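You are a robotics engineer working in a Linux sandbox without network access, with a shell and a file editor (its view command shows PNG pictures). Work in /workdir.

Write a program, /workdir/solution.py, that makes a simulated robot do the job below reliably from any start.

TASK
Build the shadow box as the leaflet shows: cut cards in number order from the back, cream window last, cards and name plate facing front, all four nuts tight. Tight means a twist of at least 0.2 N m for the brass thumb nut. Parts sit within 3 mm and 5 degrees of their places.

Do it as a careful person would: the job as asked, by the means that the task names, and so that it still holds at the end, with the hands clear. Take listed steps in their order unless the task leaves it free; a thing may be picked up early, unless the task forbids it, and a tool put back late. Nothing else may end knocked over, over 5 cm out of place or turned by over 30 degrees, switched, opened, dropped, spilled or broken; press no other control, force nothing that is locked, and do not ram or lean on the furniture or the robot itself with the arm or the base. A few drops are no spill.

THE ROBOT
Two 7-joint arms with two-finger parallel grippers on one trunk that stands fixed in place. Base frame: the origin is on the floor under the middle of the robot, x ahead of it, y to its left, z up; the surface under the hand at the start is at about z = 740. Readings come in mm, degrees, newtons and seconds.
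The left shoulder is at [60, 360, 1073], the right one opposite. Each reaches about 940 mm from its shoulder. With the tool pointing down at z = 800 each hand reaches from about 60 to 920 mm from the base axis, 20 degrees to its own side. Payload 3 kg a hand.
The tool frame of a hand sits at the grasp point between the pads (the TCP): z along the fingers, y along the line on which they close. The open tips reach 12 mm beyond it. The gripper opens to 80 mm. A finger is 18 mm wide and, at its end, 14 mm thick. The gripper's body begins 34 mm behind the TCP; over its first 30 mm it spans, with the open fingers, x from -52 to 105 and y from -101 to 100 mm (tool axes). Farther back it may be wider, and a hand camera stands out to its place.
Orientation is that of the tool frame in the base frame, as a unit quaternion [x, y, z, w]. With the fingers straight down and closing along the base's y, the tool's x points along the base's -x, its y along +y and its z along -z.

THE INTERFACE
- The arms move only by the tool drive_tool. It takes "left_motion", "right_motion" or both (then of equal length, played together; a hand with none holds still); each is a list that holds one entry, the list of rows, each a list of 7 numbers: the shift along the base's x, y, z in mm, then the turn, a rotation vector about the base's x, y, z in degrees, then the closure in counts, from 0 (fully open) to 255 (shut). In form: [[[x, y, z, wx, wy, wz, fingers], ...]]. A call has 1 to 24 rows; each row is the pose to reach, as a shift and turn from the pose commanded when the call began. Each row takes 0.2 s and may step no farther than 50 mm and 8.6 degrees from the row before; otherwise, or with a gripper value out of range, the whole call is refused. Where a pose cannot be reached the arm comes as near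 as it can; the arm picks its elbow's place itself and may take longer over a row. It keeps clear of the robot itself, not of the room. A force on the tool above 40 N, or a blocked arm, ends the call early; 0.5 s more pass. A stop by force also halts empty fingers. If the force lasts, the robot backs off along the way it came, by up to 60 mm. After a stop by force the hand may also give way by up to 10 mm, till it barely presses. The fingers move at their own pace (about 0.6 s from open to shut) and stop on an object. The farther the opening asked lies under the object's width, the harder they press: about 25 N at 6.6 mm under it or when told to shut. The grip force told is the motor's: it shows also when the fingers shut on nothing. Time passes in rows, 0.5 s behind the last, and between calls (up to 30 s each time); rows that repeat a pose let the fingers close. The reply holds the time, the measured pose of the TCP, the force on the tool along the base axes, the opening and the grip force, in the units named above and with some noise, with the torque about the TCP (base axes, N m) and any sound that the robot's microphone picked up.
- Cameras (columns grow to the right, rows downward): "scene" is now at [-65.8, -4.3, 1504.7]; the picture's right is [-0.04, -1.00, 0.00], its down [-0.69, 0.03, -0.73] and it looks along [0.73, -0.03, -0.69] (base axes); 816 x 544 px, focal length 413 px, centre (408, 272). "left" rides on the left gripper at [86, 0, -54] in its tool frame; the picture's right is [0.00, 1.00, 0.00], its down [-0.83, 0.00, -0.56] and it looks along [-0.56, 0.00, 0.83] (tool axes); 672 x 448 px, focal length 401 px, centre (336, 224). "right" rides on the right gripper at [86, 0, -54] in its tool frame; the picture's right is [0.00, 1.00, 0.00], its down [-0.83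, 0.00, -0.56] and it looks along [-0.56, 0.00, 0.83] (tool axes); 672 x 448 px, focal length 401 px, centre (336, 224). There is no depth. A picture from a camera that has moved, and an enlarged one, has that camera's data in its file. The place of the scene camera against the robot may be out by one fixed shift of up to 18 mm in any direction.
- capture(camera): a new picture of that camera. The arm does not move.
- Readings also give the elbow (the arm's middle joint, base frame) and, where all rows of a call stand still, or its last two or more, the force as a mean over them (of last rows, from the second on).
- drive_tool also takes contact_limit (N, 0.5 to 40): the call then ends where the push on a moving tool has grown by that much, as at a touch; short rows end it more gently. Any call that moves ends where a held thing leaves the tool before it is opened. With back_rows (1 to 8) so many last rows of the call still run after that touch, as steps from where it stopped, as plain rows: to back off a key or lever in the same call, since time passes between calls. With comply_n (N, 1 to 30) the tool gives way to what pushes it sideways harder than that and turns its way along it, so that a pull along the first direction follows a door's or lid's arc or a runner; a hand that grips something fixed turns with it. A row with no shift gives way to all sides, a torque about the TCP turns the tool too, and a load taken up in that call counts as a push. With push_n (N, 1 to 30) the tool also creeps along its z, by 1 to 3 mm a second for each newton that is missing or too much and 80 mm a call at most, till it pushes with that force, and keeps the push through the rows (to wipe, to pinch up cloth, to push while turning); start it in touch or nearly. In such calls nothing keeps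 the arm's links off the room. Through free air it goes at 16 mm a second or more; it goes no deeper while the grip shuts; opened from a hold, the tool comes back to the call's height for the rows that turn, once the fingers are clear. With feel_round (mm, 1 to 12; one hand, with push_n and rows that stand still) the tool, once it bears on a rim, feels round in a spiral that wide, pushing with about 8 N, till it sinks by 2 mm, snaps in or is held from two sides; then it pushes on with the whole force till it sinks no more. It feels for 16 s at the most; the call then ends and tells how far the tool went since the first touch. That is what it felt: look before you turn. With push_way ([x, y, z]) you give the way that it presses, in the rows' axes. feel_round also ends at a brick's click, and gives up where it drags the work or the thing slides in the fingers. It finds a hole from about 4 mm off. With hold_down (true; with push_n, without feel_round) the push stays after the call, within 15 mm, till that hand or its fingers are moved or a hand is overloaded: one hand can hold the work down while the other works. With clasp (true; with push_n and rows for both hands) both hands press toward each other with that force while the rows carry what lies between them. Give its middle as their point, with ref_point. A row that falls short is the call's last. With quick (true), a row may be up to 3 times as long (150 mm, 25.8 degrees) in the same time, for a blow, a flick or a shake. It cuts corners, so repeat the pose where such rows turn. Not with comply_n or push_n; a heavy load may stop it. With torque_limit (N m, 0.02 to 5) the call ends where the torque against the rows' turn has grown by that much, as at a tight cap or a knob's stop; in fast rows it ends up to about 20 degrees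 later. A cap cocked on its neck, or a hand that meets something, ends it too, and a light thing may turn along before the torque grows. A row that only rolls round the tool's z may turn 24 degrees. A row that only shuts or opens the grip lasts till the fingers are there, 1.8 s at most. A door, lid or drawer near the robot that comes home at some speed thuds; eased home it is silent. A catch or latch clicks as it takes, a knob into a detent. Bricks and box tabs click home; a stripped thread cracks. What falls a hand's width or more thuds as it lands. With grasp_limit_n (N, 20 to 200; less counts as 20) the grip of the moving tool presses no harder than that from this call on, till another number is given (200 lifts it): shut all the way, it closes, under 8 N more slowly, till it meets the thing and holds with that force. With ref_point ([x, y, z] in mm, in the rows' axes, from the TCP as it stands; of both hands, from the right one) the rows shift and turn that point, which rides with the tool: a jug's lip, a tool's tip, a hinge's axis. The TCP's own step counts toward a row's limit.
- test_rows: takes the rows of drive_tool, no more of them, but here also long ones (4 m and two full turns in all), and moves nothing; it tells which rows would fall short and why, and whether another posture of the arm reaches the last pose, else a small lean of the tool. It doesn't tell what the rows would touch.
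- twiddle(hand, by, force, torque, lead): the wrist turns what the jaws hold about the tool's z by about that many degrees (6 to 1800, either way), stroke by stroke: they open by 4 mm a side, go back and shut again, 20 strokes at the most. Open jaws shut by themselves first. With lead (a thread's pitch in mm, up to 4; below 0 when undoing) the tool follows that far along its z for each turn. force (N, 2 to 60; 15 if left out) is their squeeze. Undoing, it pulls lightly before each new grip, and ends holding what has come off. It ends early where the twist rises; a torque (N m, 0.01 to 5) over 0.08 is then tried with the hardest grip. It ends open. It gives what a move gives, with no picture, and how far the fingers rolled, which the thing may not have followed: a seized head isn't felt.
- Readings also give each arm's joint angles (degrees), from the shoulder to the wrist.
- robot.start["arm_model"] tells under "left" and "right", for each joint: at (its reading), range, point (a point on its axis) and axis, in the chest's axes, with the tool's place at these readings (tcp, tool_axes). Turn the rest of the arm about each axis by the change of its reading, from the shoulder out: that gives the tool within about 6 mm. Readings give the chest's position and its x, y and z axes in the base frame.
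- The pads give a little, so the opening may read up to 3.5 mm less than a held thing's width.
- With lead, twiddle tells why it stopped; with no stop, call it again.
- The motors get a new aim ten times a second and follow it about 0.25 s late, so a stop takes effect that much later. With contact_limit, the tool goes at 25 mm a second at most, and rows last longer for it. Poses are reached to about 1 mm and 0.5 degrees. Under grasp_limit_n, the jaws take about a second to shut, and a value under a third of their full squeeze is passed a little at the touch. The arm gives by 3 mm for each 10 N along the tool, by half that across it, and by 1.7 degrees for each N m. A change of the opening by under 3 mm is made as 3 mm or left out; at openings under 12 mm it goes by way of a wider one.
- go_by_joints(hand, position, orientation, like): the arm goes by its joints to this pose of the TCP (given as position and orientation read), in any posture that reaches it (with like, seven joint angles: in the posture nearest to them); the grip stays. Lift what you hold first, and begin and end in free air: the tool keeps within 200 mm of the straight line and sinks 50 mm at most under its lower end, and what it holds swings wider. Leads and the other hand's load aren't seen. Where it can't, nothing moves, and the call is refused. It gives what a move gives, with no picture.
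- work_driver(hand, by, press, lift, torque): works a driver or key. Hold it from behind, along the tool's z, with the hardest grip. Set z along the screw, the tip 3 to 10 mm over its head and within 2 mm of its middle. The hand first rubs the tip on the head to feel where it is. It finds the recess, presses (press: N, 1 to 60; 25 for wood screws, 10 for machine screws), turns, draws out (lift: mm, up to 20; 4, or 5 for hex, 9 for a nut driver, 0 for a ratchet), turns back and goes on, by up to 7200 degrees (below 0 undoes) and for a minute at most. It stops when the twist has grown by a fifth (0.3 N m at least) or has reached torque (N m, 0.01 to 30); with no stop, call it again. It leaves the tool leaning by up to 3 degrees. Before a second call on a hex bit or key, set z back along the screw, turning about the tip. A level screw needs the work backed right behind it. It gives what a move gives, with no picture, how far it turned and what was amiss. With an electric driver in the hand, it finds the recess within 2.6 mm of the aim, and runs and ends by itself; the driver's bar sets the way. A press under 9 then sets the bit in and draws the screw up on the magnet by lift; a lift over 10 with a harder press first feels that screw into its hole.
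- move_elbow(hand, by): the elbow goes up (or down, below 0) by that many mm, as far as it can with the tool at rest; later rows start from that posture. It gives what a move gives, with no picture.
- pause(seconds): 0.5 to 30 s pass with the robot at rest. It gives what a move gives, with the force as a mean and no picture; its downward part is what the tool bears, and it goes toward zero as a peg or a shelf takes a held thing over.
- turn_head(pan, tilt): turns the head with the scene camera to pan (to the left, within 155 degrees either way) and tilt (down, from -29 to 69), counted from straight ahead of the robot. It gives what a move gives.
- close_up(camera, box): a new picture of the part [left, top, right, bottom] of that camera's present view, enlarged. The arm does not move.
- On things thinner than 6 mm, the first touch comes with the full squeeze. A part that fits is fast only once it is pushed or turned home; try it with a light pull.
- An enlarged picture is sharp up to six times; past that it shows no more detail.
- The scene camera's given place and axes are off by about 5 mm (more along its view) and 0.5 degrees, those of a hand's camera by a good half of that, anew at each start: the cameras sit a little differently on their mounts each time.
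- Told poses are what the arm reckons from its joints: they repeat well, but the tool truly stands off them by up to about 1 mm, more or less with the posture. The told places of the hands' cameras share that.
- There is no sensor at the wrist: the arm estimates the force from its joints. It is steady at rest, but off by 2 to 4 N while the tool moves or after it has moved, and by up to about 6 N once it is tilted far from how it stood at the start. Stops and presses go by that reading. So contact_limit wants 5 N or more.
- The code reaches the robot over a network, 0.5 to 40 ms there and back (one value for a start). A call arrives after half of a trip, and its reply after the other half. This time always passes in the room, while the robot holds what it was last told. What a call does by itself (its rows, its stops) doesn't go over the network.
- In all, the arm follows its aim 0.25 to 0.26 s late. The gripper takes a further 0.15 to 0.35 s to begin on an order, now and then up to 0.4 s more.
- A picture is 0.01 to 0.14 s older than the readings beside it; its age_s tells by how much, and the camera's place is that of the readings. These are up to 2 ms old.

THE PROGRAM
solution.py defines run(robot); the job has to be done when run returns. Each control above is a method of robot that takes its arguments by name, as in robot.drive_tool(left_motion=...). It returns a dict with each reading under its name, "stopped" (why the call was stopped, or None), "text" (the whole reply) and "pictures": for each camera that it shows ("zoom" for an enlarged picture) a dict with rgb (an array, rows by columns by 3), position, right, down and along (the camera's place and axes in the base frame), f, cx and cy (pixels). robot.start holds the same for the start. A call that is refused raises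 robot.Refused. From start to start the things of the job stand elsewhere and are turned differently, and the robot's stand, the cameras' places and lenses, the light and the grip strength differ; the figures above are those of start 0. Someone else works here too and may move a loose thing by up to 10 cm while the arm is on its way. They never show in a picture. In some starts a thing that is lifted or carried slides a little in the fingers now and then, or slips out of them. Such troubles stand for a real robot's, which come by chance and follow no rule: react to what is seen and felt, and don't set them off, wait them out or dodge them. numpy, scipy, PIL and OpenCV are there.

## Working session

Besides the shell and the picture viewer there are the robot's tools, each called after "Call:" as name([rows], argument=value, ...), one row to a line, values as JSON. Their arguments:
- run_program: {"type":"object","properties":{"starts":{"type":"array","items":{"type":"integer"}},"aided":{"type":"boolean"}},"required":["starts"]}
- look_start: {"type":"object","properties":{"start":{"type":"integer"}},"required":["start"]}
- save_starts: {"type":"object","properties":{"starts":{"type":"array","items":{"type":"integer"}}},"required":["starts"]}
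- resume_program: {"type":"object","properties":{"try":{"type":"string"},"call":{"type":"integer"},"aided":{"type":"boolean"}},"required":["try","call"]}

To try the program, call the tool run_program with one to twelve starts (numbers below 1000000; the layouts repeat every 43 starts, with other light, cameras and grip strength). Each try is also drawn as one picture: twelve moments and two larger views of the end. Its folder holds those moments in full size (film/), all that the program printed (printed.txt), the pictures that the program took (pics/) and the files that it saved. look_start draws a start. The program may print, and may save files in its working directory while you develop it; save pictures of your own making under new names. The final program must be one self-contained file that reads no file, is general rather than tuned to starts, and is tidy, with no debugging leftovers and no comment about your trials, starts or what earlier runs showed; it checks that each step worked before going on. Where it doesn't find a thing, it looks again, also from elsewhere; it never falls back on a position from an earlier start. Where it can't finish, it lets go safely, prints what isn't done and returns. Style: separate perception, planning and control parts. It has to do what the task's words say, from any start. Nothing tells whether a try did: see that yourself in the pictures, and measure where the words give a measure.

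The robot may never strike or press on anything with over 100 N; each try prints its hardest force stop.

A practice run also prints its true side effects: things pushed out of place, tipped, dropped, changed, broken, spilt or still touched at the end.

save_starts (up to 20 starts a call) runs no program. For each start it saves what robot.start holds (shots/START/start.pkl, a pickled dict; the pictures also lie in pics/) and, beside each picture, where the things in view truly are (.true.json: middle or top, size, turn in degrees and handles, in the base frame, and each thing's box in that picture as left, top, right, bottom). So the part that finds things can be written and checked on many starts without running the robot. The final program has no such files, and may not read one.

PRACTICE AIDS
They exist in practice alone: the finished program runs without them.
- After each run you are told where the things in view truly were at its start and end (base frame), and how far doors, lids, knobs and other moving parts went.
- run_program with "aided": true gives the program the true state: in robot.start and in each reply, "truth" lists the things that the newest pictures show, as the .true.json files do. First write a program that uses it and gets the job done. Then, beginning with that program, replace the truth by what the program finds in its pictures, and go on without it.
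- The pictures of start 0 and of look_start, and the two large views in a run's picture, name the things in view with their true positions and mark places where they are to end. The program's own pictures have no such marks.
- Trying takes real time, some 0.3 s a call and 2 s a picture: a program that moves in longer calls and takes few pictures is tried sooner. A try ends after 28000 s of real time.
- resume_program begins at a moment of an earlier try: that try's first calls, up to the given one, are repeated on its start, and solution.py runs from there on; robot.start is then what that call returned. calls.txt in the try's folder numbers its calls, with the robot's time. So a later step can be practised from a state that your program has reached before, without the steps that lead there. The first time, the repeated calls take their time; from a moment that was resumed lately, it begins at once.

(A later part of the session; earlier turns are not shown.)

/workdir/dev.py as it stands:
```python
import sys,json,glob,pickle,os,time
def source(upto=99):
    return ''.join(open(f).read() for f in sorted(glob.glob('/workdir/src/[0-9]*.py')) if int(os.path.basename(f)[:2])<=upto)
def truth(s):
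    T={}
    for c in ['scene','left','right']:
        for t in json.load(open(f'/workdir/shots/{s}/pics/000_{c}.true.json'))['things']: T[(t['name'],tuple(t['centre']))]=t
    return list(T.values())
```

View /tmp/m1.png

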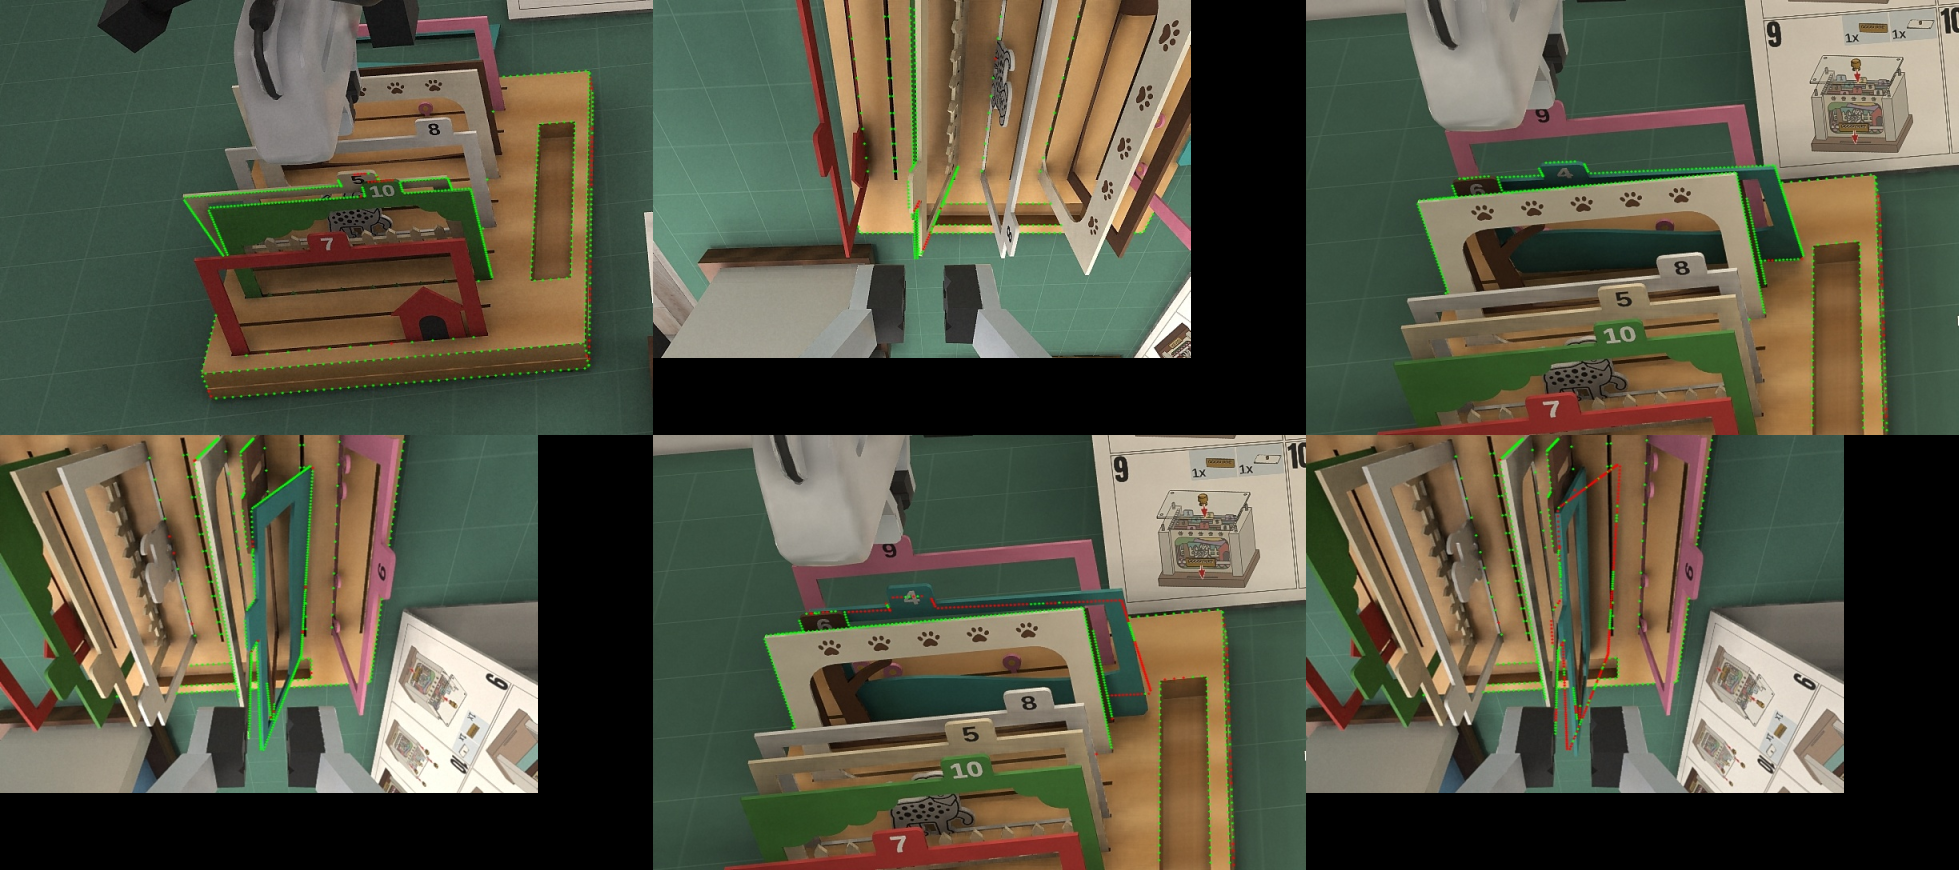

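```bash
cd /workdir; ls; wc -l src/*.py; cat build.py
```

```text
__pycache__
build.py
d1.py
d2.py
d3.py
d4.py
d5.py
d6.py
d7.py
d8.py
d9.py
dev.py
dims.py
dims2.py
dims3.py
drops.py
e1.py
e10.py
e11.py
e12.py
e2.py
e3.py
e4.py
e5.py
e6.py
e7.py
e8.py
e9.py
ed.py
ed1.py
full.py
geo.py
harness.py
kin.py
knurl.py
knurl_dev.py
lib0.py
lib1.py
lint.py
mont.py
off.py
p1.py
p2.py
p3.py
p4.py
pics
quick.py
runs
shots
solution.py
src
src_old1
src_old2
src_old3
src_old4
start0
t1.py
t2.py
t3.py
t4.py
t_a.py
t_b.py
t_bot.py
t_c.py
t_c31.py
t_cal.py
t_cal2.py
t_card.py
t_card2.py
t_card3.py
t_card4.py
t_card5.py
t_card6.py
t_card7.py
t_col.py
t_disc.py
t_dv.py
t_el.py
t_find.py
t_fing.py
t_h0.py
t_h1.py
t_h2.py
t_h3.py
t_h4.py
t_h5.py
t_h6.py
t_h7.py
t_m.py
t_np.py
t_sl.py
t_sv.py
t_sv2.py
t_tr.py
t_tray.py
t_tw.py
t_v.py
t_x.py
t_y.py
tab.py
   15 src/00_head.py
  151 src/10_geometry.py
  165 src/20_parts.py
  237 src/30_fitting.py
  189 src/40_finding.py
  325 src/50_bench.py
  349 src/60_planning.py
  195 src/70_control.py
  465 src/80_job.py
 2091 total
"""python3 build.py [script]: writes solution.py; with a script, a development build."""
import sys
from dev import source
text=source()
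if len(sys.argv)>1:
    text+='\n'+open('/workdir/harness.py').read()+'\n'+open(sys.argv[1]).read()
open('/workdir/solution.py','w').write(text)
compile(text,'solution.py','exec')
```

```bash
cd /workdir; cat src/70_control.py
```

```text
# ======================================================================================
# Control: moving the arms and the fingers
# ======================================================================================

ROW_LIMIT = 24
FAST, SLOW = 42.0, 15.0
ROLL_STEP = 23.0
LOW_ELBOW, HIGH_ELBOW = 40.0, 280.0
REST_POSTURE = [-10.0, -31.0, -14.0, 160.0, -9.0, 51.0, -17.0]
FULL_OPENING = 80.0
SHUT = 255


class Setback(Exception):
    """Something went wrong that a new attempt may mend."""


class Hand(Body):
    """An arm's newest readings, and the pose (`aim`) and closure it was last told."""

    def __init__(self, name, start):
        super().__init__(Shape(), np.eye(4))
        self.name = name
        self.outward = 1.0 if name == "left" else -1.0
        self.shoulder = start["chest position"] + np.dot(start["arm_model"][name]["point"][0],
                                                         start["chest axes"])
        self.roll_range = start["arm_model"][name]["range"][-1]
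        self.closure = 0
        self.read(start)
        self.aim = self.pose

    def read(self, reply):
        if f"{self.name}_position" not in reply:
            return
        self.pose = twist(*reply[f"{self.name}_position"])
        self.pose[:3, :3] = Rotation.from_quat(reply[f"{self.name}_orientation"]).as_matrix()
        self.opening = reply[f"{self.name}_gripper_width"]
        self.squeeze = reply[f"{self.name}_gripper_force"]
        self.force = np.array(reply[f"{self.name}_ft_force"])
        self.elbow = np.array(reply[f"{self.name}_elbow"])
        self.joints = np.array(reply[f"{self.name}_joint angles"])
        self.roll = self.joints[-1]

    def blocks(self):
        """Boxes round the gripper and the forearm."""
        shape = gripper_shape(self.opening)
        way = apply(self.pose, (0, 0, -WRIST_BACK)) - self.elbow
        forearm = twist(*self.elbow)
        forearm[:3, :3] = Rotation.align_vectors([way], [(1, 0, 0)])[0].as_matrix()
        shape.include(Shape().solid((0, norm(way)), (-75, 75), (-75, 75)), inv(self.pose) @ forearm)
        return [(self.pose @ frame, bounds) for frame, bounds in shape.blocks]


class Arms:
    def __init__(self, robot):
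        self.robot = robot
        self.hands = self.left, self.right = [Hand(name, robot.start) for name in ("left", "right")]

    def call(self, control, **arguments):
        try:
            reply = getattr(self.robot, control)(**arguments)
        except self.robot.Refused as refusal:
            raise Setback(f"{control} was refused: {refusal}") from refusal
        for hand in self.hands:
            hand.read(reply)
        return reply

    def follow(self, paths, lag=5.0, **options):
        """Drives hands along equally long lists of poses; gives why it stopped, or None.

        A hand may end `lag` mm off its aim.
        """
        for first in range(0, max(map(len, paths.values())), ROW_LIMIT):
            motions = {}
            for hand, path in paths.items():
                rows = [[*map(float, pose[:3, 3] - hand.aim[:3, 3]),
                         *map(float, untwist(pose @ inv(hand.aim))[3:]), hand.closure]
                        for pose in path[first:first + ROW_LIMIT]]
                motions[f"{hand.name}_motion"] = [rows]
            stopped = self.call("drive_tool", **motions, **options)["stopped"]
            for hand, path in paths.items():
                hand.aim = path[:first + ROW_LIMIT][-1]
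                distance, angle = gap(hand.aim, hand.pose)
                if distance > lag or angle > lag / 2:
                    stopped = stopped or f"the {hand.name} hand fell short"
            if stopped:
                for hand in paths:
                    hand.aim = hand.pose
                return stopped
        return None

    def move(self, hand, *poses, step=FAST, **options):
        """A move through free air, by way of the given poses."""
        path, start = [], hand.aim
        for pose in poses:
            if max(gap(start, pose)) > 0.01:
                path += between(start, pose, step) + [pose]
            start = pose
        stopped = self.follow({hand: path or [start]}, **options)
        if stopped:
            raise Setback(stopped)

    def move_both(self, poses, step=FAST, **options):
        count = max(len(between(hand.aim, pose, step)) for hand, pose in poses.items())
        stopped = self.follow({hand: between(hand.aim, pose, count=count) + [pose]
                               for hand, pose in poses.items()}, **options)
        if stopped:
            raise Setback(stopped)

    def travel(self, hand, height, *poses):
        """Up to `height`, across to above the first pose, and on through the poses."""
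        self.move(hand, raised(hand.aim, height), raised(poses[0], height), *poses)
        hand.aim = between(hand.aim, hand.pose, count=2)[0]

    def feel(self, hand, poses, force):
        """A slow move down that ends at a lasting touch; gives the height that is left."""
        path = [pose for a, b in zip([hand.aim] + poses, poses) for pose in between(a, b, 5.0)]
        free, height = hand.force[2], np.inf
        while path and self.follow({hand: path}, contact_limit=force):
            if hand.force[2] - free > 0.6 * force or hand.pose[2, 3] > height - 1:
                break
            height = hand.pose[2, 3]
            path = [pose for pose in path if pose[2, 3] < height - 0.5]
        return hand.pose[2, 3] - poses[-1][2, 3]

    def feel_round(self, hand):
        """Presses down lightly in a small spiral, so that a part that has caught slips on."""
        still = [[[0, 0, 0, 0, 0, 0, hand.closure]] * 2]
        self.call("drive_tool", **{f"{hand.name}_motion": still}, push_n=10, push_way=[0, 0, -1],
                  feel_round=2)
        hand.aim = hand.pose

    def set_elbow(self, hand, height):
        """Swings the elbow toward that height over the wrist."""
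        rise = apply(hand.pose, (0, 0, -WRIST_BACK))[2] + height - hand.elbow[2]
        if abs(rise) > 20:
            self.call("move_elbow", hand=hand.name, by=float(rise))
            hand.aim = hand.pose

    def unwind(self, hand):
        """Brings a parked arm whose joints have drifted back to its posture of rest."""
        if np.abs(hand.joints - REST_POSTURE).max() < 35:
            return
        try:
            self.call("go_by_joints", hand=hand.name, position=hand.aim[:3, 3].tolist(),
                      orientation=Rotation.from_matrix(hand.aim[:3, :3]).as_quat().tolist(),
                      like=REST_POSTURE)
        except Setback:
            self.set_elbow(hand, HIGH_ELBOW)
        hand.aim = hand.pose

    def roll(self, hand, angle, closures=None):
        """Turns the hand clockwise about its own axis, with the closures in turn, row by row."""
        count = max(1, math.ceil(abs(angle) / ROLL_STEP))
        closures = itertools.cycle(closures or [hand.closure])
        rows = [[0, 0, 0, *map(float, hand.aim[:3, 2] * angle * (i + 1) / count), next(closures)]
                for i in range(count)]
        stopped = self.call("drive_tool", **{f"{hand.name}_motion": [rows]})["stopped"]
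        hand.aim = hand.pose if stopped else hand.aim @ twist(yaw=angle)

    def cinch(self, hand, opening):
        """A long stroke in which the turning fingers keep shutting on a nut.

        At each touch they press harder than in a steady grip, and so turn it a little further.
        """
        self.roll(hand, hand.roll_range[0] + 25 - hand.roll)
        self.set_opening(hand, opening)
        self.roll(hand, 12 * ROLL_STEP, [SHUT, hand.closure])
        self.grip({hand: opening})

    def twiddle(self, hand, angle, opening):
        """Runs a nut down and leaves the fingers open; gives the turn made and why it stopped."""
        reply = self.call("twiddle", hand=hand.name, by=min(angle, 1800), lead=THREAD_PITCH,
                          torque=SEATED_TWIST)
        hand.aim = hand.pose
        self.set_opening(hand, opening)
        return abs(reply["fingers rolled"]), reply["stopped"]

    def set_opening(self, hand, opening):
        """The fingers go to this opening during the next move."""
        hand.closure = int(round(SHUT * (1 - opening / FULL_OPENING)))

    def grip(self, openings):
        """Opens or shuts the fingers, and waits until they are at rest."""
        for hand, opening in openings.items():
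            self.set_opening(hand, opening)
        before = None
        for _ in range(4):
            self.follow({hand: [hand.aim] for hand in openings})
            now = np.array([hand.opening for hand in openings])
            if before is not None and np.abs(now - before).max() < 0.5:
                return
            before = now
```

```bash
cd /workdir; cat src/80_job.py
```

```text
# ======================================================================================
# The job
# ======================================================================================

HEAD_AIMS = [(-8, 43), (-20, 40), (5, 46)]
ATTEMPTS = 6


class Builder:
    def __init__(self, robot):
        self.arms = Arms(robot)
        self.head_aims = itertools.cycle(HEAD_AIMS)
        self.start_afresh()
        self.to_do = [step.part.name for step in self.steps] + ["clearing up and the last check"]

    def start_afresh(self):
        self.cameras = Cameras(self.arms)
        self.bench = Bench()
        self.steps = plan_steps(self.bench, *self.arms.hands)
        self.rack_place = self.work_place = None
        self.towed = False

    # ---- The whole job -------------------------------------------------------------

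    def build(self):
        self.persist(self.survey)
        self.persist(self.bring_base)
        for step in self.steps:
            self.persist(self.install, step)
            self.to_do.pop(0)
        self.persist(self.return_rack)
        self.persist(self.inspect)

    def persist(self, action, *arguments):
        for attempt in range(1, ATTEMPTS + 1):
            try:
                return action(*arguments)
            except Setback as setback:
                if attempt == ATTEMPTS:
                    raise
                print(f"Trying again: {setback}.")
                self.back_off()

    def back_off(self):
        """Lifts the hands straight up; fingers that hold nothing open first."""
        arms = self.arms
        self.bench.predict()
        for hand in arms.hands:
            step = next((step for step in self.steps if step.part.holder is hand), None)
            if step and step.holds(hand.opening):
                height = hand.aim[2, 3] + CLEAR_Z - step.part.pose[2, 3]
            else:
                if step:
                    step.part.lose(step.part.pose)
                height = HAND_CLEAR_Z
                if hand.closure == SHUT:
                    arms.grip({hand: min(hand.opening + 10, FULL_OPENING)})
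            arms.follow({hand: between(hand.aim, raised(hand.aim, height), SLOW)})

    def park(self, *hands):
        for hand in hands:
            home = tool(380, 500 * hand.outward, 1000)
            if gap(hand.aim, home)[0] > 5:
                self.arms.travel(hand, HAND_CLEAR_Z, home)
                self.arms.unwind(hand)

    def make_way_for(self, hand):
        self.park(*[other for other in self.arms.hands if other is not hand])

    # ---- Looking -------------------------------------------------------------------

    def look_round(self, hand, spot):
        """Pictures of a spot on the table from above, from several sides."""
        views = []
        self.arms.set_opening(hand, FULL_OPENING)
        for yaw in (-70, 0, 80, 160):
            pose = twist(*spot[:2], 1000, yaw=-yaw * hand.outward) @ tool(-60)
            while not reachable(hand, pose) and pose[0, 3] > 300:
                pose = shifted(pose, x=-20)
            self.arms.move(hand, pose, lag=60.0)
            views.append(self.cameras.capture(hand))
        self.park(hand)
        return views

    def survey(self):
        """Finds the kit and lines the three cameras up with the arms."""
        self.start_afresh()
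        arms, bench, cameras = self.arms, self.bench, self.cameras
        arms.grip({hand: FULL_OPENING for hand in arms.hands})
        self.park(*arms.hands)
        head_views = bench.discover(cameras, cameras.overview(*next(self.head_aims)))
        if head_views is None:
            raise Setback("the kit is not all in the head camera's view")
        hand_views, pads = [], []
        for hand, spot in ((arms.left, apply(bench.rack.pose, (-60, -90, 0))),
                           (arms.right, apply(bench.tray.pose, (-100, 60, 0)))):
            hand_views += self.look_round(hand, (min(spot[0], 660), spot[1]))
            pads += cameras.sight_pads(hand, hand_views[-4:])
        if bench.calibrate(head_views, hand_views, pads) < SEEN:
            raise Setback("the cameras do not agree on where the kit is")
        views = head_views + hand_views
        for part, share in zip(bench.parts, bench.measure(bench.parts, views)):
            if share < WELL_SEEN:
                share = bench.search_loose(part, views, part.pose[:3, 3], share)
            if share < SEEN:
                raise Setback(f"the {part.name} is not to be seen")
        self.rack_place, self.work_place = bench.rack.pose, work_place(bench, self.steps)

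    def find(self, fixture, views=()):
        """Brings a fixture's pose up to date, and searches for it if it has been moved."""
        bench = self.bench

        def seen_near(reach, turn):
            points = bench.outline(fixture, *bench.load(fixture))
            view = self.cameras.zoom(points, 0.5 * reach + 5)
            return bench.track(fixture, [view], reach, turn) >= SEEN

        if views and bench.track(fixture, views) >= SEEN or seen_near(9, 3):
            return
        self.park(*[hand for hand in self.arms.hands if not bench.load(hand)])
        if not (seen_near(9, 3) or seen_near(120, 40)):
            raise Setback(f"the {fixture.name} is not to be seen")
        raise Setback(f"the {fixture.name} had to be searched for")

    def sight(self, step, hand, things, margin=12.0):
        """Measures a part and the things round it, from the hand and from the head."""
        bench = self.bench
        bench.predict()
        views = [self.cameras.zoom(bench.outline(step.part), margin), self.cameras.capture(hand)]
        self.find(next(thing for thing in things if thing in bench.fixtures), views)
        return bench.measure([step.part] + things, views)[0] >= SEEN

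    def references(self):
        return [self.bench.base] + [side for side in self.bench.sides
                                    if side.holder is self.bench.base]

    def search(self, step):
        """Looks for a lost part where it was last, where it was kept and at its seat."""
        bench, part = self.bench, step.part
        self.park(*self.arms.hands)
        last, (holder, seat, _) = part.pose, part.store
        tried = []
        for pose in (last, holder.pose @ seat, step.target(bench)):
            spot = np.r_[pose[:2, 3], TABLE_Z + 50]
            if all(norm(spot - other) > 80 for other in tried):
                tried.append(spot)
                views = [self.cameras.zoom([spot], 80)]
                views += self.look_round(step.hand, spot)
                part.lost = bench.search(part, views, spot, step.seat, step.entry) < WELL_SEEN
                if not part.lost:
                    return
        part.lose(last)
        raise Setback(f"the {part.name} is nowhere that the fingers could take it from")

    # ---- Moving the base and the rack ----------------------------------------------

    def bring_base(self):
        """Drags the base by two of its rods to where both hands reach all of it."""
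        arms, bench = self.arms, self.bench
        for _ in range(6):
            self.find(bench.base)
            distance, angle = gap(bench.base.pose, self.work_place)
            if distance < 10 and angle < 3:
                return
            route = [bench.base.pose] + base_route(bench, self.work_place)
            grasps, count = rod_grasps(*arms.hands, route, bool(bench.load(bench.base)))
            if count < 2:
                raise Setback("the base's rods are out of reach")
            self.drag_base(grasps, route[:count])
        raise Setback("the base does not get to the work place")

    def base_astray(self):
        """Whether the base has been moved off the work place while its rods can still be held."""
        base = self.bench.base
        distance, angle = gap(base.pose, self.work_place)
        return (distance > 35 or angle > 12) and self.bench.top_plate.holder is not base

    def drag_base(self, grasps, route):
        arms, base = self.arms, self.bench.base
        for hand in grasps:
            arms.set_opening(hand, 40)
        arms.move_both({hand: shifted(base.pose @ grasp, z=70) for hand, grasp in grasps.items()})
        self.find(base, [self.cameras.capture(hand) for hand in grasps])
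        if gap(base.pose, route[0])[0] > 4:
            return
        arms.move_both({hand: base.pose @ grasp for hand, grasp in grasps.items()}, SLOW)
        arms.grip({hand: 0 for hand in grasps})
        if all(2 < hand.opening < 8 for hand in grasps):
            arms.follow({hand: [pose @ grasp for pose in route] for hand, grasp in grasps.items()})
            self.bench.place(base, arms.left.pose @ inv(grasps[arms.left]))
        arms.grip({hand: 40 for hand in grasps})
        arms.move_both({hand: shifted(hand.aim, z=100) for hand in grasps})

    def shove_rack(self, hands, grasp, goal, slack):
        """Sets the open fingers against the rack and slides it to `goal`."""
        arms, bench, rack = self.arms, self.bench, self.bench.rack
        start, end = rack.pose, goal @ twist(slack) @ grasp
        hands = [hand for hand in hands if reachable(hand, shifted(start @ grasp, z=140), end)]
        if not hands:
            raise Setback("the rack is out of reach")
        hand = hands[0]
        self.make_way_for(hand)
        arms.set_opening(hand, FULL_OPENING)
        arms.travel(hand, HAND_CLEAR_Z, shifted(start @ grasp, z=140))
        self.find(rack, [self.cameras.capture(hand)])
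        if gap(rack.pose, start)[0] > 4:
            raise Setback("the rack has moved")
        arms.move(hand, shifted(rack.pose @ grasp, z=25), step=SLOW)
        if arms.feel(hand, [rack.pose @ grasp], 10) > 3:
            raise Setback("the fingers met something at the rack")
        arms.follow({hand: between(hand.aim, end, 3.0)}, lag=9.0)
        bench.place(rack, on_table(hand.pose @ inv(grasp) @ twist(-slack)))
        arms.move(hand, rack.pose @ twist(0.5 * slack) @ grasp)
        arms.move(hand, shifted(hand.aim, z=140), step=SLOW)
        self.park(hand)
        self.find(rack)

    def tow_rack(self):
        """Pulls the rack forward by its empty pocket, until all its cards are within reach."""
        arms, rack = self.arms, self.bench.rack
        distance = towing_distance(rack, self.steps)
        if distance:
            goal = twist(*apply(rack.pose, (-distance - 18, 0, 0)), yaw=2)
            self.shove_rack((arms.right, arms.left), RACK_PULL, goal, -RACK_PLAY)

    def return_rack(self):
        rack = self.bench.rack
        self.find(rack)
        if self.towed and gap(rack.pose, self.rack_place)[0] > 15:
            self.shove_rack(self.arms.hands, RACK_PUSH, self.rack_place, RACK_PLAY)
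            if gap(rack.pose, self.rack_place)[0] > 25:
                raise Setback("the rack is not back in its place")

    # ---- One part ------------------------------------------------------------------

    def install(self, step):
        """Takes a part into its seat, from wherever earlier attempts have left it."""
        part = step.part
        if self.base_astray() and not step.deliverable(self.bench):
            self.put_back(step)
            self.park(*self.arms.hands)
            self.bring_base()
        if part.lost:
            self.search(step)
        on_base = part.holder is self.bench.base
        if on_base and step.threaded:
            self.reach_for(step)
        elif on_base and step.in_place():
            return
        else:
            if part.holder is not step.hand:
                self.lift(step, self.reach_for(step))
            self.aim(step)
            self.insert(step)
        if step.threaded:
            self.screw_down(step)
        self.let_go(step)
        if step.low_elbow:
            self.arms.move(step.hand, raised(step.hand.aim, HAND_CLEAR_Z), step=SLOW)
            self.arms.set_elbow(step.hand, HIGH_ELBOW)

    def reach_for(self, step):
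        """Brings the open fingers round a part, by feel all the way if it lies loose.

        Gives the grasp.
        """
        arms, bench, part = self.arms, self.bench, step.part
        if step.choose_grasp(bench) is None and part in bench.cards and part.holder is bench.rack:
            self.towed = True
            self.tow_rack()
        choice = step.choose_grasp(bench)
        if choice is None:
            raise Setback(f"the fingers cannot get at the {part.name}")
        step.hand, grasp = hand, _ = choice
        self.make_way_for(hand)
        arms.set_opening(hand, step.opening)
        _, look, gate = step.pick_poses(part.pose, grasp)
        above = shifted(gate, z=HAND_CLEAR_Z - gate[2, 3])
        fixture, loose = part.holder, part.holder is TABLE
        if loose:
            fixture = min(bench.fixtures, key=lambda near: gap(near.pose, part.pose)[0])
            arms.travel(hand, HAND_CLEAR_Z, above)
            if arms.feel(hand, [look], 8) > 2:
                raise Setback(f"the hand met something over the {part.name}")
        else:
            arms.travel(hand, HAND_CLEAR_Z, above, look)
        if not self.sight(step, hand, [fixture] + step.neighbours(bench)):
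            part.lost = True
            raise Setback(f"the {part.name} is not in its place")
        if self.make_room(step, grasp, 2.5):
            raise Setback(f"another card leaned against the {part.name}")
        approach = step.approach(bench, grasp)
        if not loose:
            arms.move(hand, shifted(approach, z=22), step=SLOW)
        if arms.feel(hand, [approach], 8) > 2:
            self.make_room(step, grasp, 8.0)
            raise Setback(f"the fingers met something at the {part.name}")
        return grasp

    def make_room(self, step, grasp, room):
        """Tips a card that leans into the fingers' way aside; tells whether there was one."""
        arms, hand = self.arms, step.hand
        stroke = step.nudge(self.bench, grasp, room)
        if stroke:
            start, shift = stroke
            arms.move(hand, raised(hand.aim, start[2, 3] + 10), shifted(start, z=10), step=SLOW)
            arms.feel(hand, [start], 5)
            arms.follow({hand: between(hand.aim, hand.aim @ shift, 3.0)}, push_n=5)
            hand.aim = hand.pose
        return bool(stroke)

    def lift(self, step, grasp):
        arms, part, hand = self.arms, step.part, step.hand
        level, _, gate = step.pick_poses(part.pose, grasp)
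        arms.set_opening(hand, 0)
        arms.move(hand, step.centred(grasp))
        arms.grip({hand: 0})
        if not step.holds(hand.opening):
            part.lost = True
            arms.grip({hand: step.opening})
            raise Setback(f"the fingers missed the {part.name}")
        if part.holder is self.bench.base:
            gate = shifted(level, z=step.entry + 24)
        part.put(hand, inv(grasp), step.play)
        arms.move(hand, shifted(level, z=5), shifted(level, z=24), step=6)
        arms.move(hand, gate)

    def aim(self, step):
        """Holds the part over its seat, and measures both in the same pictures."""
        arms, bench, part, hand = self.arms, self.bench, step.part, step.hand
        hover = shifted(step.target(bench), z=step.entry + 10)
        way_in = raised(hover @ twist(-step.standoff), CLEAR_Z)
        poses = [pose @ inv(part.relative) for pose in (way_in, hover)]
        if step.low_elbow:
            arms.travel(hand, 0, poses.pop(0))
            arms.set_elbow(hand, LOW_ELBOW)
            arms.move(hand, poses[0], step=SLOW)
        arms.travel(hand, 0, *poses)
        if not step.holds(hand.opening):
            raise Setback(f"the {part.name} has left the fingers")
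        bench.predict()
        leads = apply(step.target(bench), step.leads)
        points = np.vstack([bench.outline(part), leads + (0, 0, step.entry - 15)])
        views = [self.cameras.zoom(points), self.cameras.capture(hand)]
        self.find(bench.base, views)
        if bench.measure([part] + self.references(), views)[0] < SEEN:
            raise Setback(f"the {part.name} is not to be seen in the fingers")

    def insert(self, step):
        """Lowers the part into its seat; a nut, onto the start of its thread."""
        arms, part, hand = self.arms, step.part, step.hand
        target = step.target(self.bench)
        path = step.way_in(target)
        arms.move(hand, path[0] @ inv(part.relative), step=SLOW)
        part.predict()
        miss = (apply(path[0], step.leads) - apply(part.pose, step.leads)).mean(axis=0)
        path = [shifted(pose, *np.round(miss[:2])) @ inv(part.relative) for pose in path]
        left = arms.feel(hand, path[:-1], 7)
        if left < 2 or step.stiff:
            left = arms.feel(hand, path[-1:], step.seating_force)
        for _ in range(3):
            if left < 1.5 or not step.stiff:
                break
            arms.feel_round(hand)
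            left = arms.feel(hand, [shifted(hand.aim, z=path[-1][2, 3] - hand.aim[2, 3])], 10)
        if not step.holds(hand.opening):
            raise Setback(f"the {part.name} has left the fingers")
        if hand.pose[2, 3] - path[-1][2, 3] > step.slack:
            raise Setback(f"the {part.name} does not go in")

    def screw_down(self, step):
        """Runs the nut between the fingers down its rod until it bites, and tightens it."""
        arms, part, hand, base = self.arms, step.part, step.hand, self.bench.base
        arms.grip({hand: 0})
        if not step.holds(hand.opening):
            raise Setback(f"the fingers missed the {part.name}")
        part.predict()
        part.put(base, inv(base.pose) @ part.pose, JUST_PLACED)
        strokes, roll, start = cinch_strokes(hand.squeeze), hand.roll, hand.pose
        lowest = (step.target(self.bench) @ step.grasps[0][1])[2, 3]
        turn = 360 * (part.relative[2, 3] - step.seat[2, 3]) / THREAD_PITCH
        seated = False
        for _ in range(8):
            rolled, stopped = arms.twiddle(hand, max(turn, 0) + 400, step.opening)
            turn -= rolled
            level = lowest + max(turn, 0) / 360 * THREAD_PITCH
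            arms.move(hand, shifted(hand.aim, z=level - hand.aim[2, 3]))
            seated = stopped and turn < 360
            if seated or turn < -1000:
                break
        for _ in range(strokes if seated else 0):
            arms.cinch(hand, step.opening)
        arms.roll(hand, roll - hand.roll)
        self.follow_base((hand.pose - start)[:2, 3])
        if not seated:
            raise Setback(f"the {part.name} does not get tight")

    def follow_base(self, shift):
        """Keeps track of the box, which shifts with the hand and turns while a nut is tightened."""
        bench, base = self.bench, self.bench.base
        bench.place(base, shifted(base.pose, *shift))
        bench.track(base, [self.cameras.zoom(bench.outline(base, *bench.load(base)))], 12, 5)

    def let_go(self, step):
        """Opens the fingers, rises and checks that the part sits in its place."""
        arms, bench, part, hand = self.arms, self.bench, step.part, step.hand
        arms.grip({hand: step.opening})
        part.put(bench.base, step.seat, JUST_PLACED)
        arms.move(hand, shifted(hand.aim, z=LOOK_HEIGHT), step=SLOW)
        others = [thing for thing in self.references() if thing is not part]
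        if not self.sight(step, hand, others, margin=4):
            part.lost = True
            raise Setback(f"the {part.name} is not in its seat")
        if not step.in_place():
            raise Setback(f"the {part.name} is not home")
        part.put(bench.base, part.relative, SEATED)

    def put_back(self, step):
        """Sets a part down where it was kept, if it is in the fingers."""
        arms, part, hand = self.arms, step.part, step.hand
        if part.holder is not hand:
            return
        holder, seat, _ = part.store
        place = upright(holder.pose @ seat)
        poses = [pose @ inv(part.relative)
                 for pose in (step.gate(place), shifted(place, z=24), place)]
        arms.travel(hand, 0, *poses[:2])
        arms.feel(hand, poses[2:], 6)
        arms.grip({hand: step.opening})
        part.put(*part.store)
        arms.move(hand, shifted(hand.aim, z=LOOK_HEIGHT), step=SLOW)

    # ---- The end -------------------------------------------------------------------

    def inspect(self):
        """Takes the hands away and checks the parts that show in the finished box."""
        bench = self.bench
        self.park(*self.arms.hands)
        self.find(bench.base)
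        outer = bench.sides + [bench.name_plate, bench.top_plate] + bench.nuts
        view = self.cameras.zoom(bench.outline(bench.base, *outer))
        bench.measure([bench.base] + outer, [view])
        for step in self.steps:
            if step.part in outer and not step.in_place():
                raise Setback(f"the {step.part.name} is not in its place")

    def give_up(self):
        """Sets what is held down where it was kept, and takes the hands away."""
        self.back_off()
        for step in self.steps:
            self.put_back(step)
        self.park(*self.arms.hands)


def run(robot):
    builder = Builder(robot)
    try:
        builder.build()
        print("The shadow box is built.")
    except Exception as reason:
        print(f"Stopped: {reason}. Not done: {', '.join(builder.to_do)}.")
        try:
            builder.give_up()
        except Setback as setback:
            print(f"The hands could not be taken away: {setback}.")
```

```bash
cd /workdir; cat src/60_planning.py
```

```text
# ======================================================================================
# Planning: grasps, reach and the way of the base
# ======================================================================================

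DOWN = twist(pitch=180)
WRIST_BACK, WRIST_OFFSET, ARM_LENGTH = 207.0, 88.0, 710.0
CLEAR_Z = TABLE_Z + ROD_TOP + 22.0
HAND_CLEAR_Z = CLEAR_Z + 25.0
LOOK_HEIGHT = 45.0
FINGER_THICKNESS = 14.0
THREAD_PITCH = 1.0
THREAD_LENGTH = 6.0

# Twists on a nut, in N m.
SEATED_TWIST, AIMED_TWIST = 0.13, 0.27
TWIST_PER_SQUEEZE, TWIST_PER_STROKE = 0.007, 0.008


def tool(x=0.0, y=0.0, z=0.0, yaw=0.0, lean=0.0):
    """Fingers down; at yaw 0 the camera faces the robot, and `lean` tips the wrist that way."""
    return twist(x, y, z, yaw=yaw) @ twist(pitch=-lean) @ DOWN


def stretch(hand, pose):
    """The distance from shoulder to wrist that a pose needs."""
    way = apply(pose, (0, 0, -WRIST_BACK)) - hand.shoulder
    along = way @ pose[:3, 2]
    return math.hypot(along, norm(way - along * pose[:3, 2]) - WRIST_OFFSET)


def reachable(hand, *poses):
    return all(stretch(hand, pose) <= ARM_LENGTH for pose in poses)


def clearance(pose, opening, points):
    """How far the nearest of the points is from the gripper in this pose."""
    local = apply(inv(pose), points)
    return min(np.maximum(low - local, local - high).max(axis=1).min()
               for _, (low, high) in gripper_shape(opening).blocks)


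@dataclass
class Step:
    """How one part gets from where it is kept to its seat on the base."""

    part: Thing
    seat: np.ndarray
    grasps: list        # (hand, the hand's pose on the part), the best first
    opening: float      # of the fingers round the part
    width: float        # of the part between the pads
    entry: float        # height over the seat at which the part engages
    leads: list         # the points of the part that engage
    play: tuple         # how far the part may be off in the fingers
    retreat: tuple = (-40.0, 0.0)
    variants: tuple = (np.eye(4),)      # changes of the grasps, to try on a part that lies loose
    standoff = 0.0      # how far in front of its seat the part comes down
    low_elbow = False
    stiff = False       # may be pressed and wiggled into its seat
    threaded = False
    seating_force = 10.0
    slack = 2.0         # how far short of its way's end a part may stop
    excess = 2.0        # how much wider than the part the fingers may stop
    tolerance = 1.6     # height over the seat that still counts as home
    look_back = 0.0     # how far in front of the part the hand's camera looks at it

    def __post_init__(self):
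        self.hand = self.grasps[0][0]

    def gate(self, pose):
        """Where the part passes on its way out of storage: above everything, nearer the robot."""
        holder, seat, _ = self.part.store
        strayed = gap(pose, holder.pose @ seat)[0] > 50
        return raised(upright(pose) @ twist(*(0, 0) if strayed else self.retreat), CLEAR_Z)

    def stance(self, pose):
        """How the fingers take the part: with its tilt if it lies loose, and otherwise upright."""
        return pose if self.part.holder is TABLE else upright(pose)

    def pick_poses(self, pose, grasp):
        level = self.stance(pose)
        return [level @ grasp, level @ twist(-self.look_back, 0, LOOK_HEIGHT) @ grasp,
                self.gate(pose) @ grasp]

    def place_poses(self, base, grasp):
        seat = base @ self.seat
        return [seat @ grasp, raised(shifted(seat, z=self.entry + 10), CLEAR_Z) @ grasp]

    def room(self, bench, pose):
        """The gripper's clearance on its way down to a pose; 2 mm count as plenty."""
        points = bench.outline(*bench.others(self.part))
        points = points[points[:, 2] > self.part.pose[2, 3] + 1]
        return min(2, *[clearance(shifted(pose, z=z), self.opening, points) for z in (0, 50, 100)])

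    def choose_grasp(self, bench):
        """The best grasp that reaches both the part and its seat, or None."""
        grasps = self.grasps
        if self.part.holder is TABLE:
            grasps = [(hand, change @ grasp) for change in self.variants for hand, grasp in grasps]
            rooms = np.array([self.room(bench, self.centred(grasp)) for _, grasp in grasps])
            grasps = [grasps[i] for i in np.argsort(-rooms, kind="stable") if rooms[i] > -3]
        for hand, grasp in grasps:
            if reachable(hand, *self.pick_poses(self.part.pose, grasp),
                         *self.place_poses(bench.base.pose, grasp)):
                return hand, grasp
        return None

    def deliverable(self, bench):
        """Whether the part is in the fingers and its seat within their reach."""
        return self.part.holder is self.hand and reachable(
            self.hand, *self.place_poses(bench.base.pose, inv(self.part.relative)))

    def target(self, bench):
        """The pose that the part is to end in."""
        return bench.base.pose @ self.seat

    def holds(self, opening):
        return max(self.width - 4, self.width / 2.5) < opening < self.width + self.excess

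    def neighbours(self, bench):
        """The parts that the fingers have to get past."""
        return []

    def centred(self, grasp):
        """The grasp on the part as it leans, but with the hand turned for its stance."""
        pose, pads = self.stance(self.part.pose) @ grasp, (0, 0, 6)
        return shifted(pose, *apply(self.part.pose @ grasp, pads) - apply(pose, pads))

    def approach(self, bench, grasp):
        """The pose in which the open fingers come down on the part."""
        return self.centred(grasp)

    def nudge(self, bench, grasp, room):
        return None

    def in_place(self):
        """Whether the part stands straight, with the points that engage where they belong."""
        miss = apply(self.part.relative, self.leads) - apply(self.seat, self.leads)
        return (norm(miss[:, :2], axis=1).max() < 2.5 and miss[:, 2].max() < self.tolerance
                and gap(self.part.relative, self.seat)[1] < 4)

    def way_in(self, target):
        """The part's poses from just over its seat's mouth until it is engaged, and then home."""
        return [shifted(target, z=self.entry + 3), shifted(target, z=self.entry - 5), target]


class RodStep(Step):
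    """A part that slides down the rods."""

    stiff = True


class NameStep(Step):
    """The hand leans back from the box, which the wrist allows only with the elbow low."""

    stiff = True
    standoff = 30.0
    low_elbow = True
    tolerance = 2.4


class NutStep(Step):
    threaded = True
    seating_force = 5.0
    slack = 3.5

    def choose_grasp(self, bench):
        """A nut is round, so it counts as turned the way that leaves the gripper most room."""
        nut, (_, grasp) = self.part, self.grasps[0]
        poses = [twist(*nut.pose[:3, 3], yaw=yaw) for yaw in sorted(range(-75, 91, 15), key=abs)]
        best = max(poses, key=lambda pose: self.room(bench, pose @ grasp))
        nut.put(nut.holder, inv(nut.holder.pose) @ best, nut.play)
        return super().choose_grasp(bench)

    def way_in(self, target):
        heights = self.entry + 3, self.entry + 1, THREAD_LENGTH - 2
        return [shifted(target, z=height) for height in heights]


class CardStep(Step):
    slack = 25.0
    excess = 5.0
    tolerance = 2.0
    look_back = 28.0

    def stance(self, pose):
        """The fingers do not follow a card's lean; they stand it up as they lift it."""
        return pose @ twist(pitch=math.degrees(math.atan2(pose[2, 0], pose[2, 2])))

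    def choose_grasp(self, bench):
        """Takes less of the tab where that keeps the fingertips over the other cards."""
        choice = super().choose_grasp(bench)
        if choice is None or tilt(self.part.pose) > 45:
            return None
        hand, grasp = choice
        clear = [higher for higher in (grasp, shifted(grasp, z=3.5))
                 if not len(self.tops_beside(bench, self.centred(higher)))]
        return hand, (clear or [grasp])[0]

    def target(self, bench):
        """Midway between the sides, which have some play on their rods."""
        pose = super().target(bench)
        grooves = [apply(inv(pose) @ side.pose, (0, -9, SIDE_HEIGHT)) for side in bench.sides]
        return pose @ twist(y=np.mean(grooves, axis=0)[1])

    def neighbours(self, bench):
        return [card for card in bench.load(self.part.holder)
                if card is not self.part and card in bench.cards
                and abs(apply(inv(self.part.pose) @ card.pose, (0, 0, CARD_SHOULDER))[0]) < 35]

    def tops_beside(self, bench, pose):
        """Where other cards' tops cross the fingers' closing line, measured from this card."""
        points = apply(inv(pose), bench.outline(self.part, *self.neighbours(bench)))
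        points = points[len(self.part.shape.points):]
        return points[(np.abs(points[:, 0]) < 12) & (points[:, 2] < 13), 1]

    def approach(self, bench, grasp):
        """Midway between this card's tab and the tops in line with it."""
        pose = self.centred(grasp)
        tops = self.tops_beside(bench, pose)
        play, outside = (self.opening - self.width) / 2, self.opening / 2 + FINGER_THICKNESS
        low = max([-play, *tops[tops < 0] + outside])
        high = min([play, *tops[tops > 0] - outside])
        return pose @ twist(y=(low + high) / 2)

    def nudge(self, bench, grasp, room):
        """A fingertip's stroke that tips the nearest card away, if it leaves less than `room`."""
        pose = self.centred(grasp)
        nearest = min(self.tops_beside(bench, pose), key=abs, default=np.inf)
        if abs(nearest) - self.width / 2 - FINGER_THICKNESS >= room:
            return None
        away = math.copysign(1, nearest)
        start = pose @ twist(y=nearest - away * (self.opening + FINGER_THICKNESS) / 2, z=-9)
        return start, twist(y=9 * away)

    def way_in(self, target):
        """One corner goes in first and is set deep into its groove, which frees the other."""
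        corner = twist(y=CARD_EDGE)
        stages = [(-4, -2, 2.5), (3, -2, 2.5), (3, 1, 2.5), (11, 1, 2.5), (15, 0, 0),
                  (self.entry, 0, 0)]
        return [target @ corner @ twist(0, shift, self.entry - depth, roll=-roll) @ inv(corner)
                for depth, shift, roll in stages]


def plan_steps(bench, left, right):
    """The leaflet's steps, in its order."""
    steps = []
    shifts = [twist(x, 0, z) for z in (0, 6) for x in sorted(range(-45, 46, 15), key=abs)]
    turns = [twist(yaw=yaw) for yaw in sorted(range(-60, 151, 30), key=abs)]
    for side, seat, hands in zip(bench.sides, BOX_SIDES, ((left, right), (right, left))):
        grasps = [(hand, tool(0, SIDE_MIDDLE, SIDE_HEIGHT - 8, heading(seat), lean))
                  for lean in (0, 6) for hand in hands]
        steps.append(RodStep(side, seat, grasps, 44, 24, ROD_TOP - BASE_TOP,
                             [(62, 0, 0), (-62, 0, 0)], (3, 0.5, 3, 0.4, 2, 0.4),
                             (-50 * seat[0, 0], 0), shifts))
    for card, seat, (_, tab, _) in zip(bench.cards, BOX_CARDS, CARDS):
        grasps = [(left, tool(0, tab or 0, CARD_SHOULDER + 14, -90))]
        steps.append(CardStep(card, seat, grasps, 12.5, CARD_THICKNESS, SIDE_HEIGHT,
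                              [(0, CARD_EDGE, 0), (0, -CARD_EDGE, 0)], (0.6, 4, 4, 2.5, 0.5, 0.5),
                              (0, 40)))
    grasps = [(right, tool(-7.5, 0, NAME_HEIGHT + 3, 0, 24))]
    steps.append(NameStep(bench.name_plate, BOX_NAME, grasps, 80, 70, BASE_TOP - BOX_NAME[2, 3],
                          [(0, 35, 0), (0, -35, 0)], (1, 0.5, 1, 0.5, 0.8, 0.8)))
    grasps = [(right, tool(0, 0, KNOB_TOP - 4, 0, lean)) for lean in (0, 6, 12, 18)]
    steps.append(RodStep(bench.top_plate, BOX_PLATE, grasps, 40, 22, ROD_TOP - BOX_PLATE[2, 3],
                         [(x, y, 0) for x, y in RODS], (1.5, 0.5, 1.5, 0.4, 1.5, 1),
                         variants=turns))
    for nut, seat in zip(bench.nuts, BOX_NUTS):
        grasps = [(right, tool(0, 0, NUT_HEIGHT + 2.5, 90))]
        steps.append(NutStep(nut, seat, grasps, 38, 25, ROD_TOP - seat[2, 3], [(0, 0, 0)],
                             (0.5, 2, 1.5, 2, 0.3, 0.01), (0, 0)))
    return steps


def cinch_strokes(squeeze):
    """How many cinching strokes lift a nut from what a grip of that force gives to tight."""
    return max(3, math.ceil((AIMED_TWIST - TWIST_PER_SQUEEZE * squeeze) / TWIST_PER_STROKE))


def towing_distance(rack, steps):
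    """How far the rack has to come forward for every card in it to be within reach."""
    for distance in range(0, 150, 5):
        shift = rack.pose @ twist(-distance) @ inv(rack.pose)
        if all(reachable(hand, *step.pick_poses(shift @ step.part.pose, grasp))
               for step in steps if step.part.holder is rack and step.part.name in CARD_NAMES
               for hand, grasp in step.grasps):
            break
    return distance


# The open fingers in the rack's empty pocket, to pull it, and before its front, to push it.
RACK_PULL = tool(-18.5, -117.3, 28.7, 90, 25)
RACK_PUSH = tool(-149.0, -22.0, 27.0, 0, 24)
RACK_PLAY = 6.0


def gap_mouth(bench):
    """The middle between the front corners of the rack and of the tray, which face each other."""
    corners = np.array([apply(bench.rack.pose, (-133, -137, 0)),
                        apply(bench.tray.pose, (-180, 109, 0))])
    return corners[:, 0].min(), corners[:, 1].mean()


def work_place(bench, steps):
    """Where the base is built up: facing the robot, in the gap, as far out as the hands reach."""
    front, middle = gap_mouth(bench)
    towing = towing_distance(bench.rack, steps)
    x = min(front - (towing + 85 if towing else 45), 560)
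    while x > 440 and not all(
            any(reachable(hand, *step.place_poses(twist(x + 8, middle, TABLE_Z), grasp))
                for hand, grasp in step.grasps) for step in steps):
        x -= 10
    return twist(x, middle, TABLE_Z)


def base_route(bench, goal):
    """Poses that take the base out of the gap, turn it where there is room, and end at `goal`."""
    pose, stops = bench.base.pose, []
    yaw = heading(pose)
    if abs(yaw) > 25:
        front, middle = gap_mouth(bench)
        turning_place = twist(min(front - 100, goal[0, 3]), middle, TABLE_Z)
        if gap(upright(pose), turning_place)[0] > 25:
            yaw = 90 * round(yaw / 90)
            stops.append(turning_place @ twist(yaw=yaw))
        stops += [turning_place @ twist(yaw=yaw * share) for share in (0.5, 0)]
    route = []
    for stop in stops + [goal]:
        distance, angle = gap(pose, stop)
        route += between(pose, stop, count=max(1, math.ceil(distance / 14), math.ceil(angle / 4)))
        pose = stop
    return route


def rod_grasps(left, right, route, loaded):
    """The two hands' poses on the base that carry it farthest, and how many poses that is."""
    best = {}, 0
    height = ROD_TOP + 2 if loaded else ROD_TOP - 10
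    for rods in itertools.permutations(np.array(RODS), 2):
        yaw = math.degrees(math.atan2(*(rods[0] - rods[1])[::-1]))
        grasps = {left: tool(*rods[0], height, yaw - 180, 15),
                  right: tool(*rods[1], height, yaw, 15)}
        count = len(list(itertools.takewhile(
            lambda pose: (pose @ grasps[left] - pose @ grasps[right])[1, 3] > 110
            and all(reachable(hand, pose @ grasp) for hand, grasp in grasps.items()), route)))
        if count > best[1]:
            best = grasps, count
    return best
```

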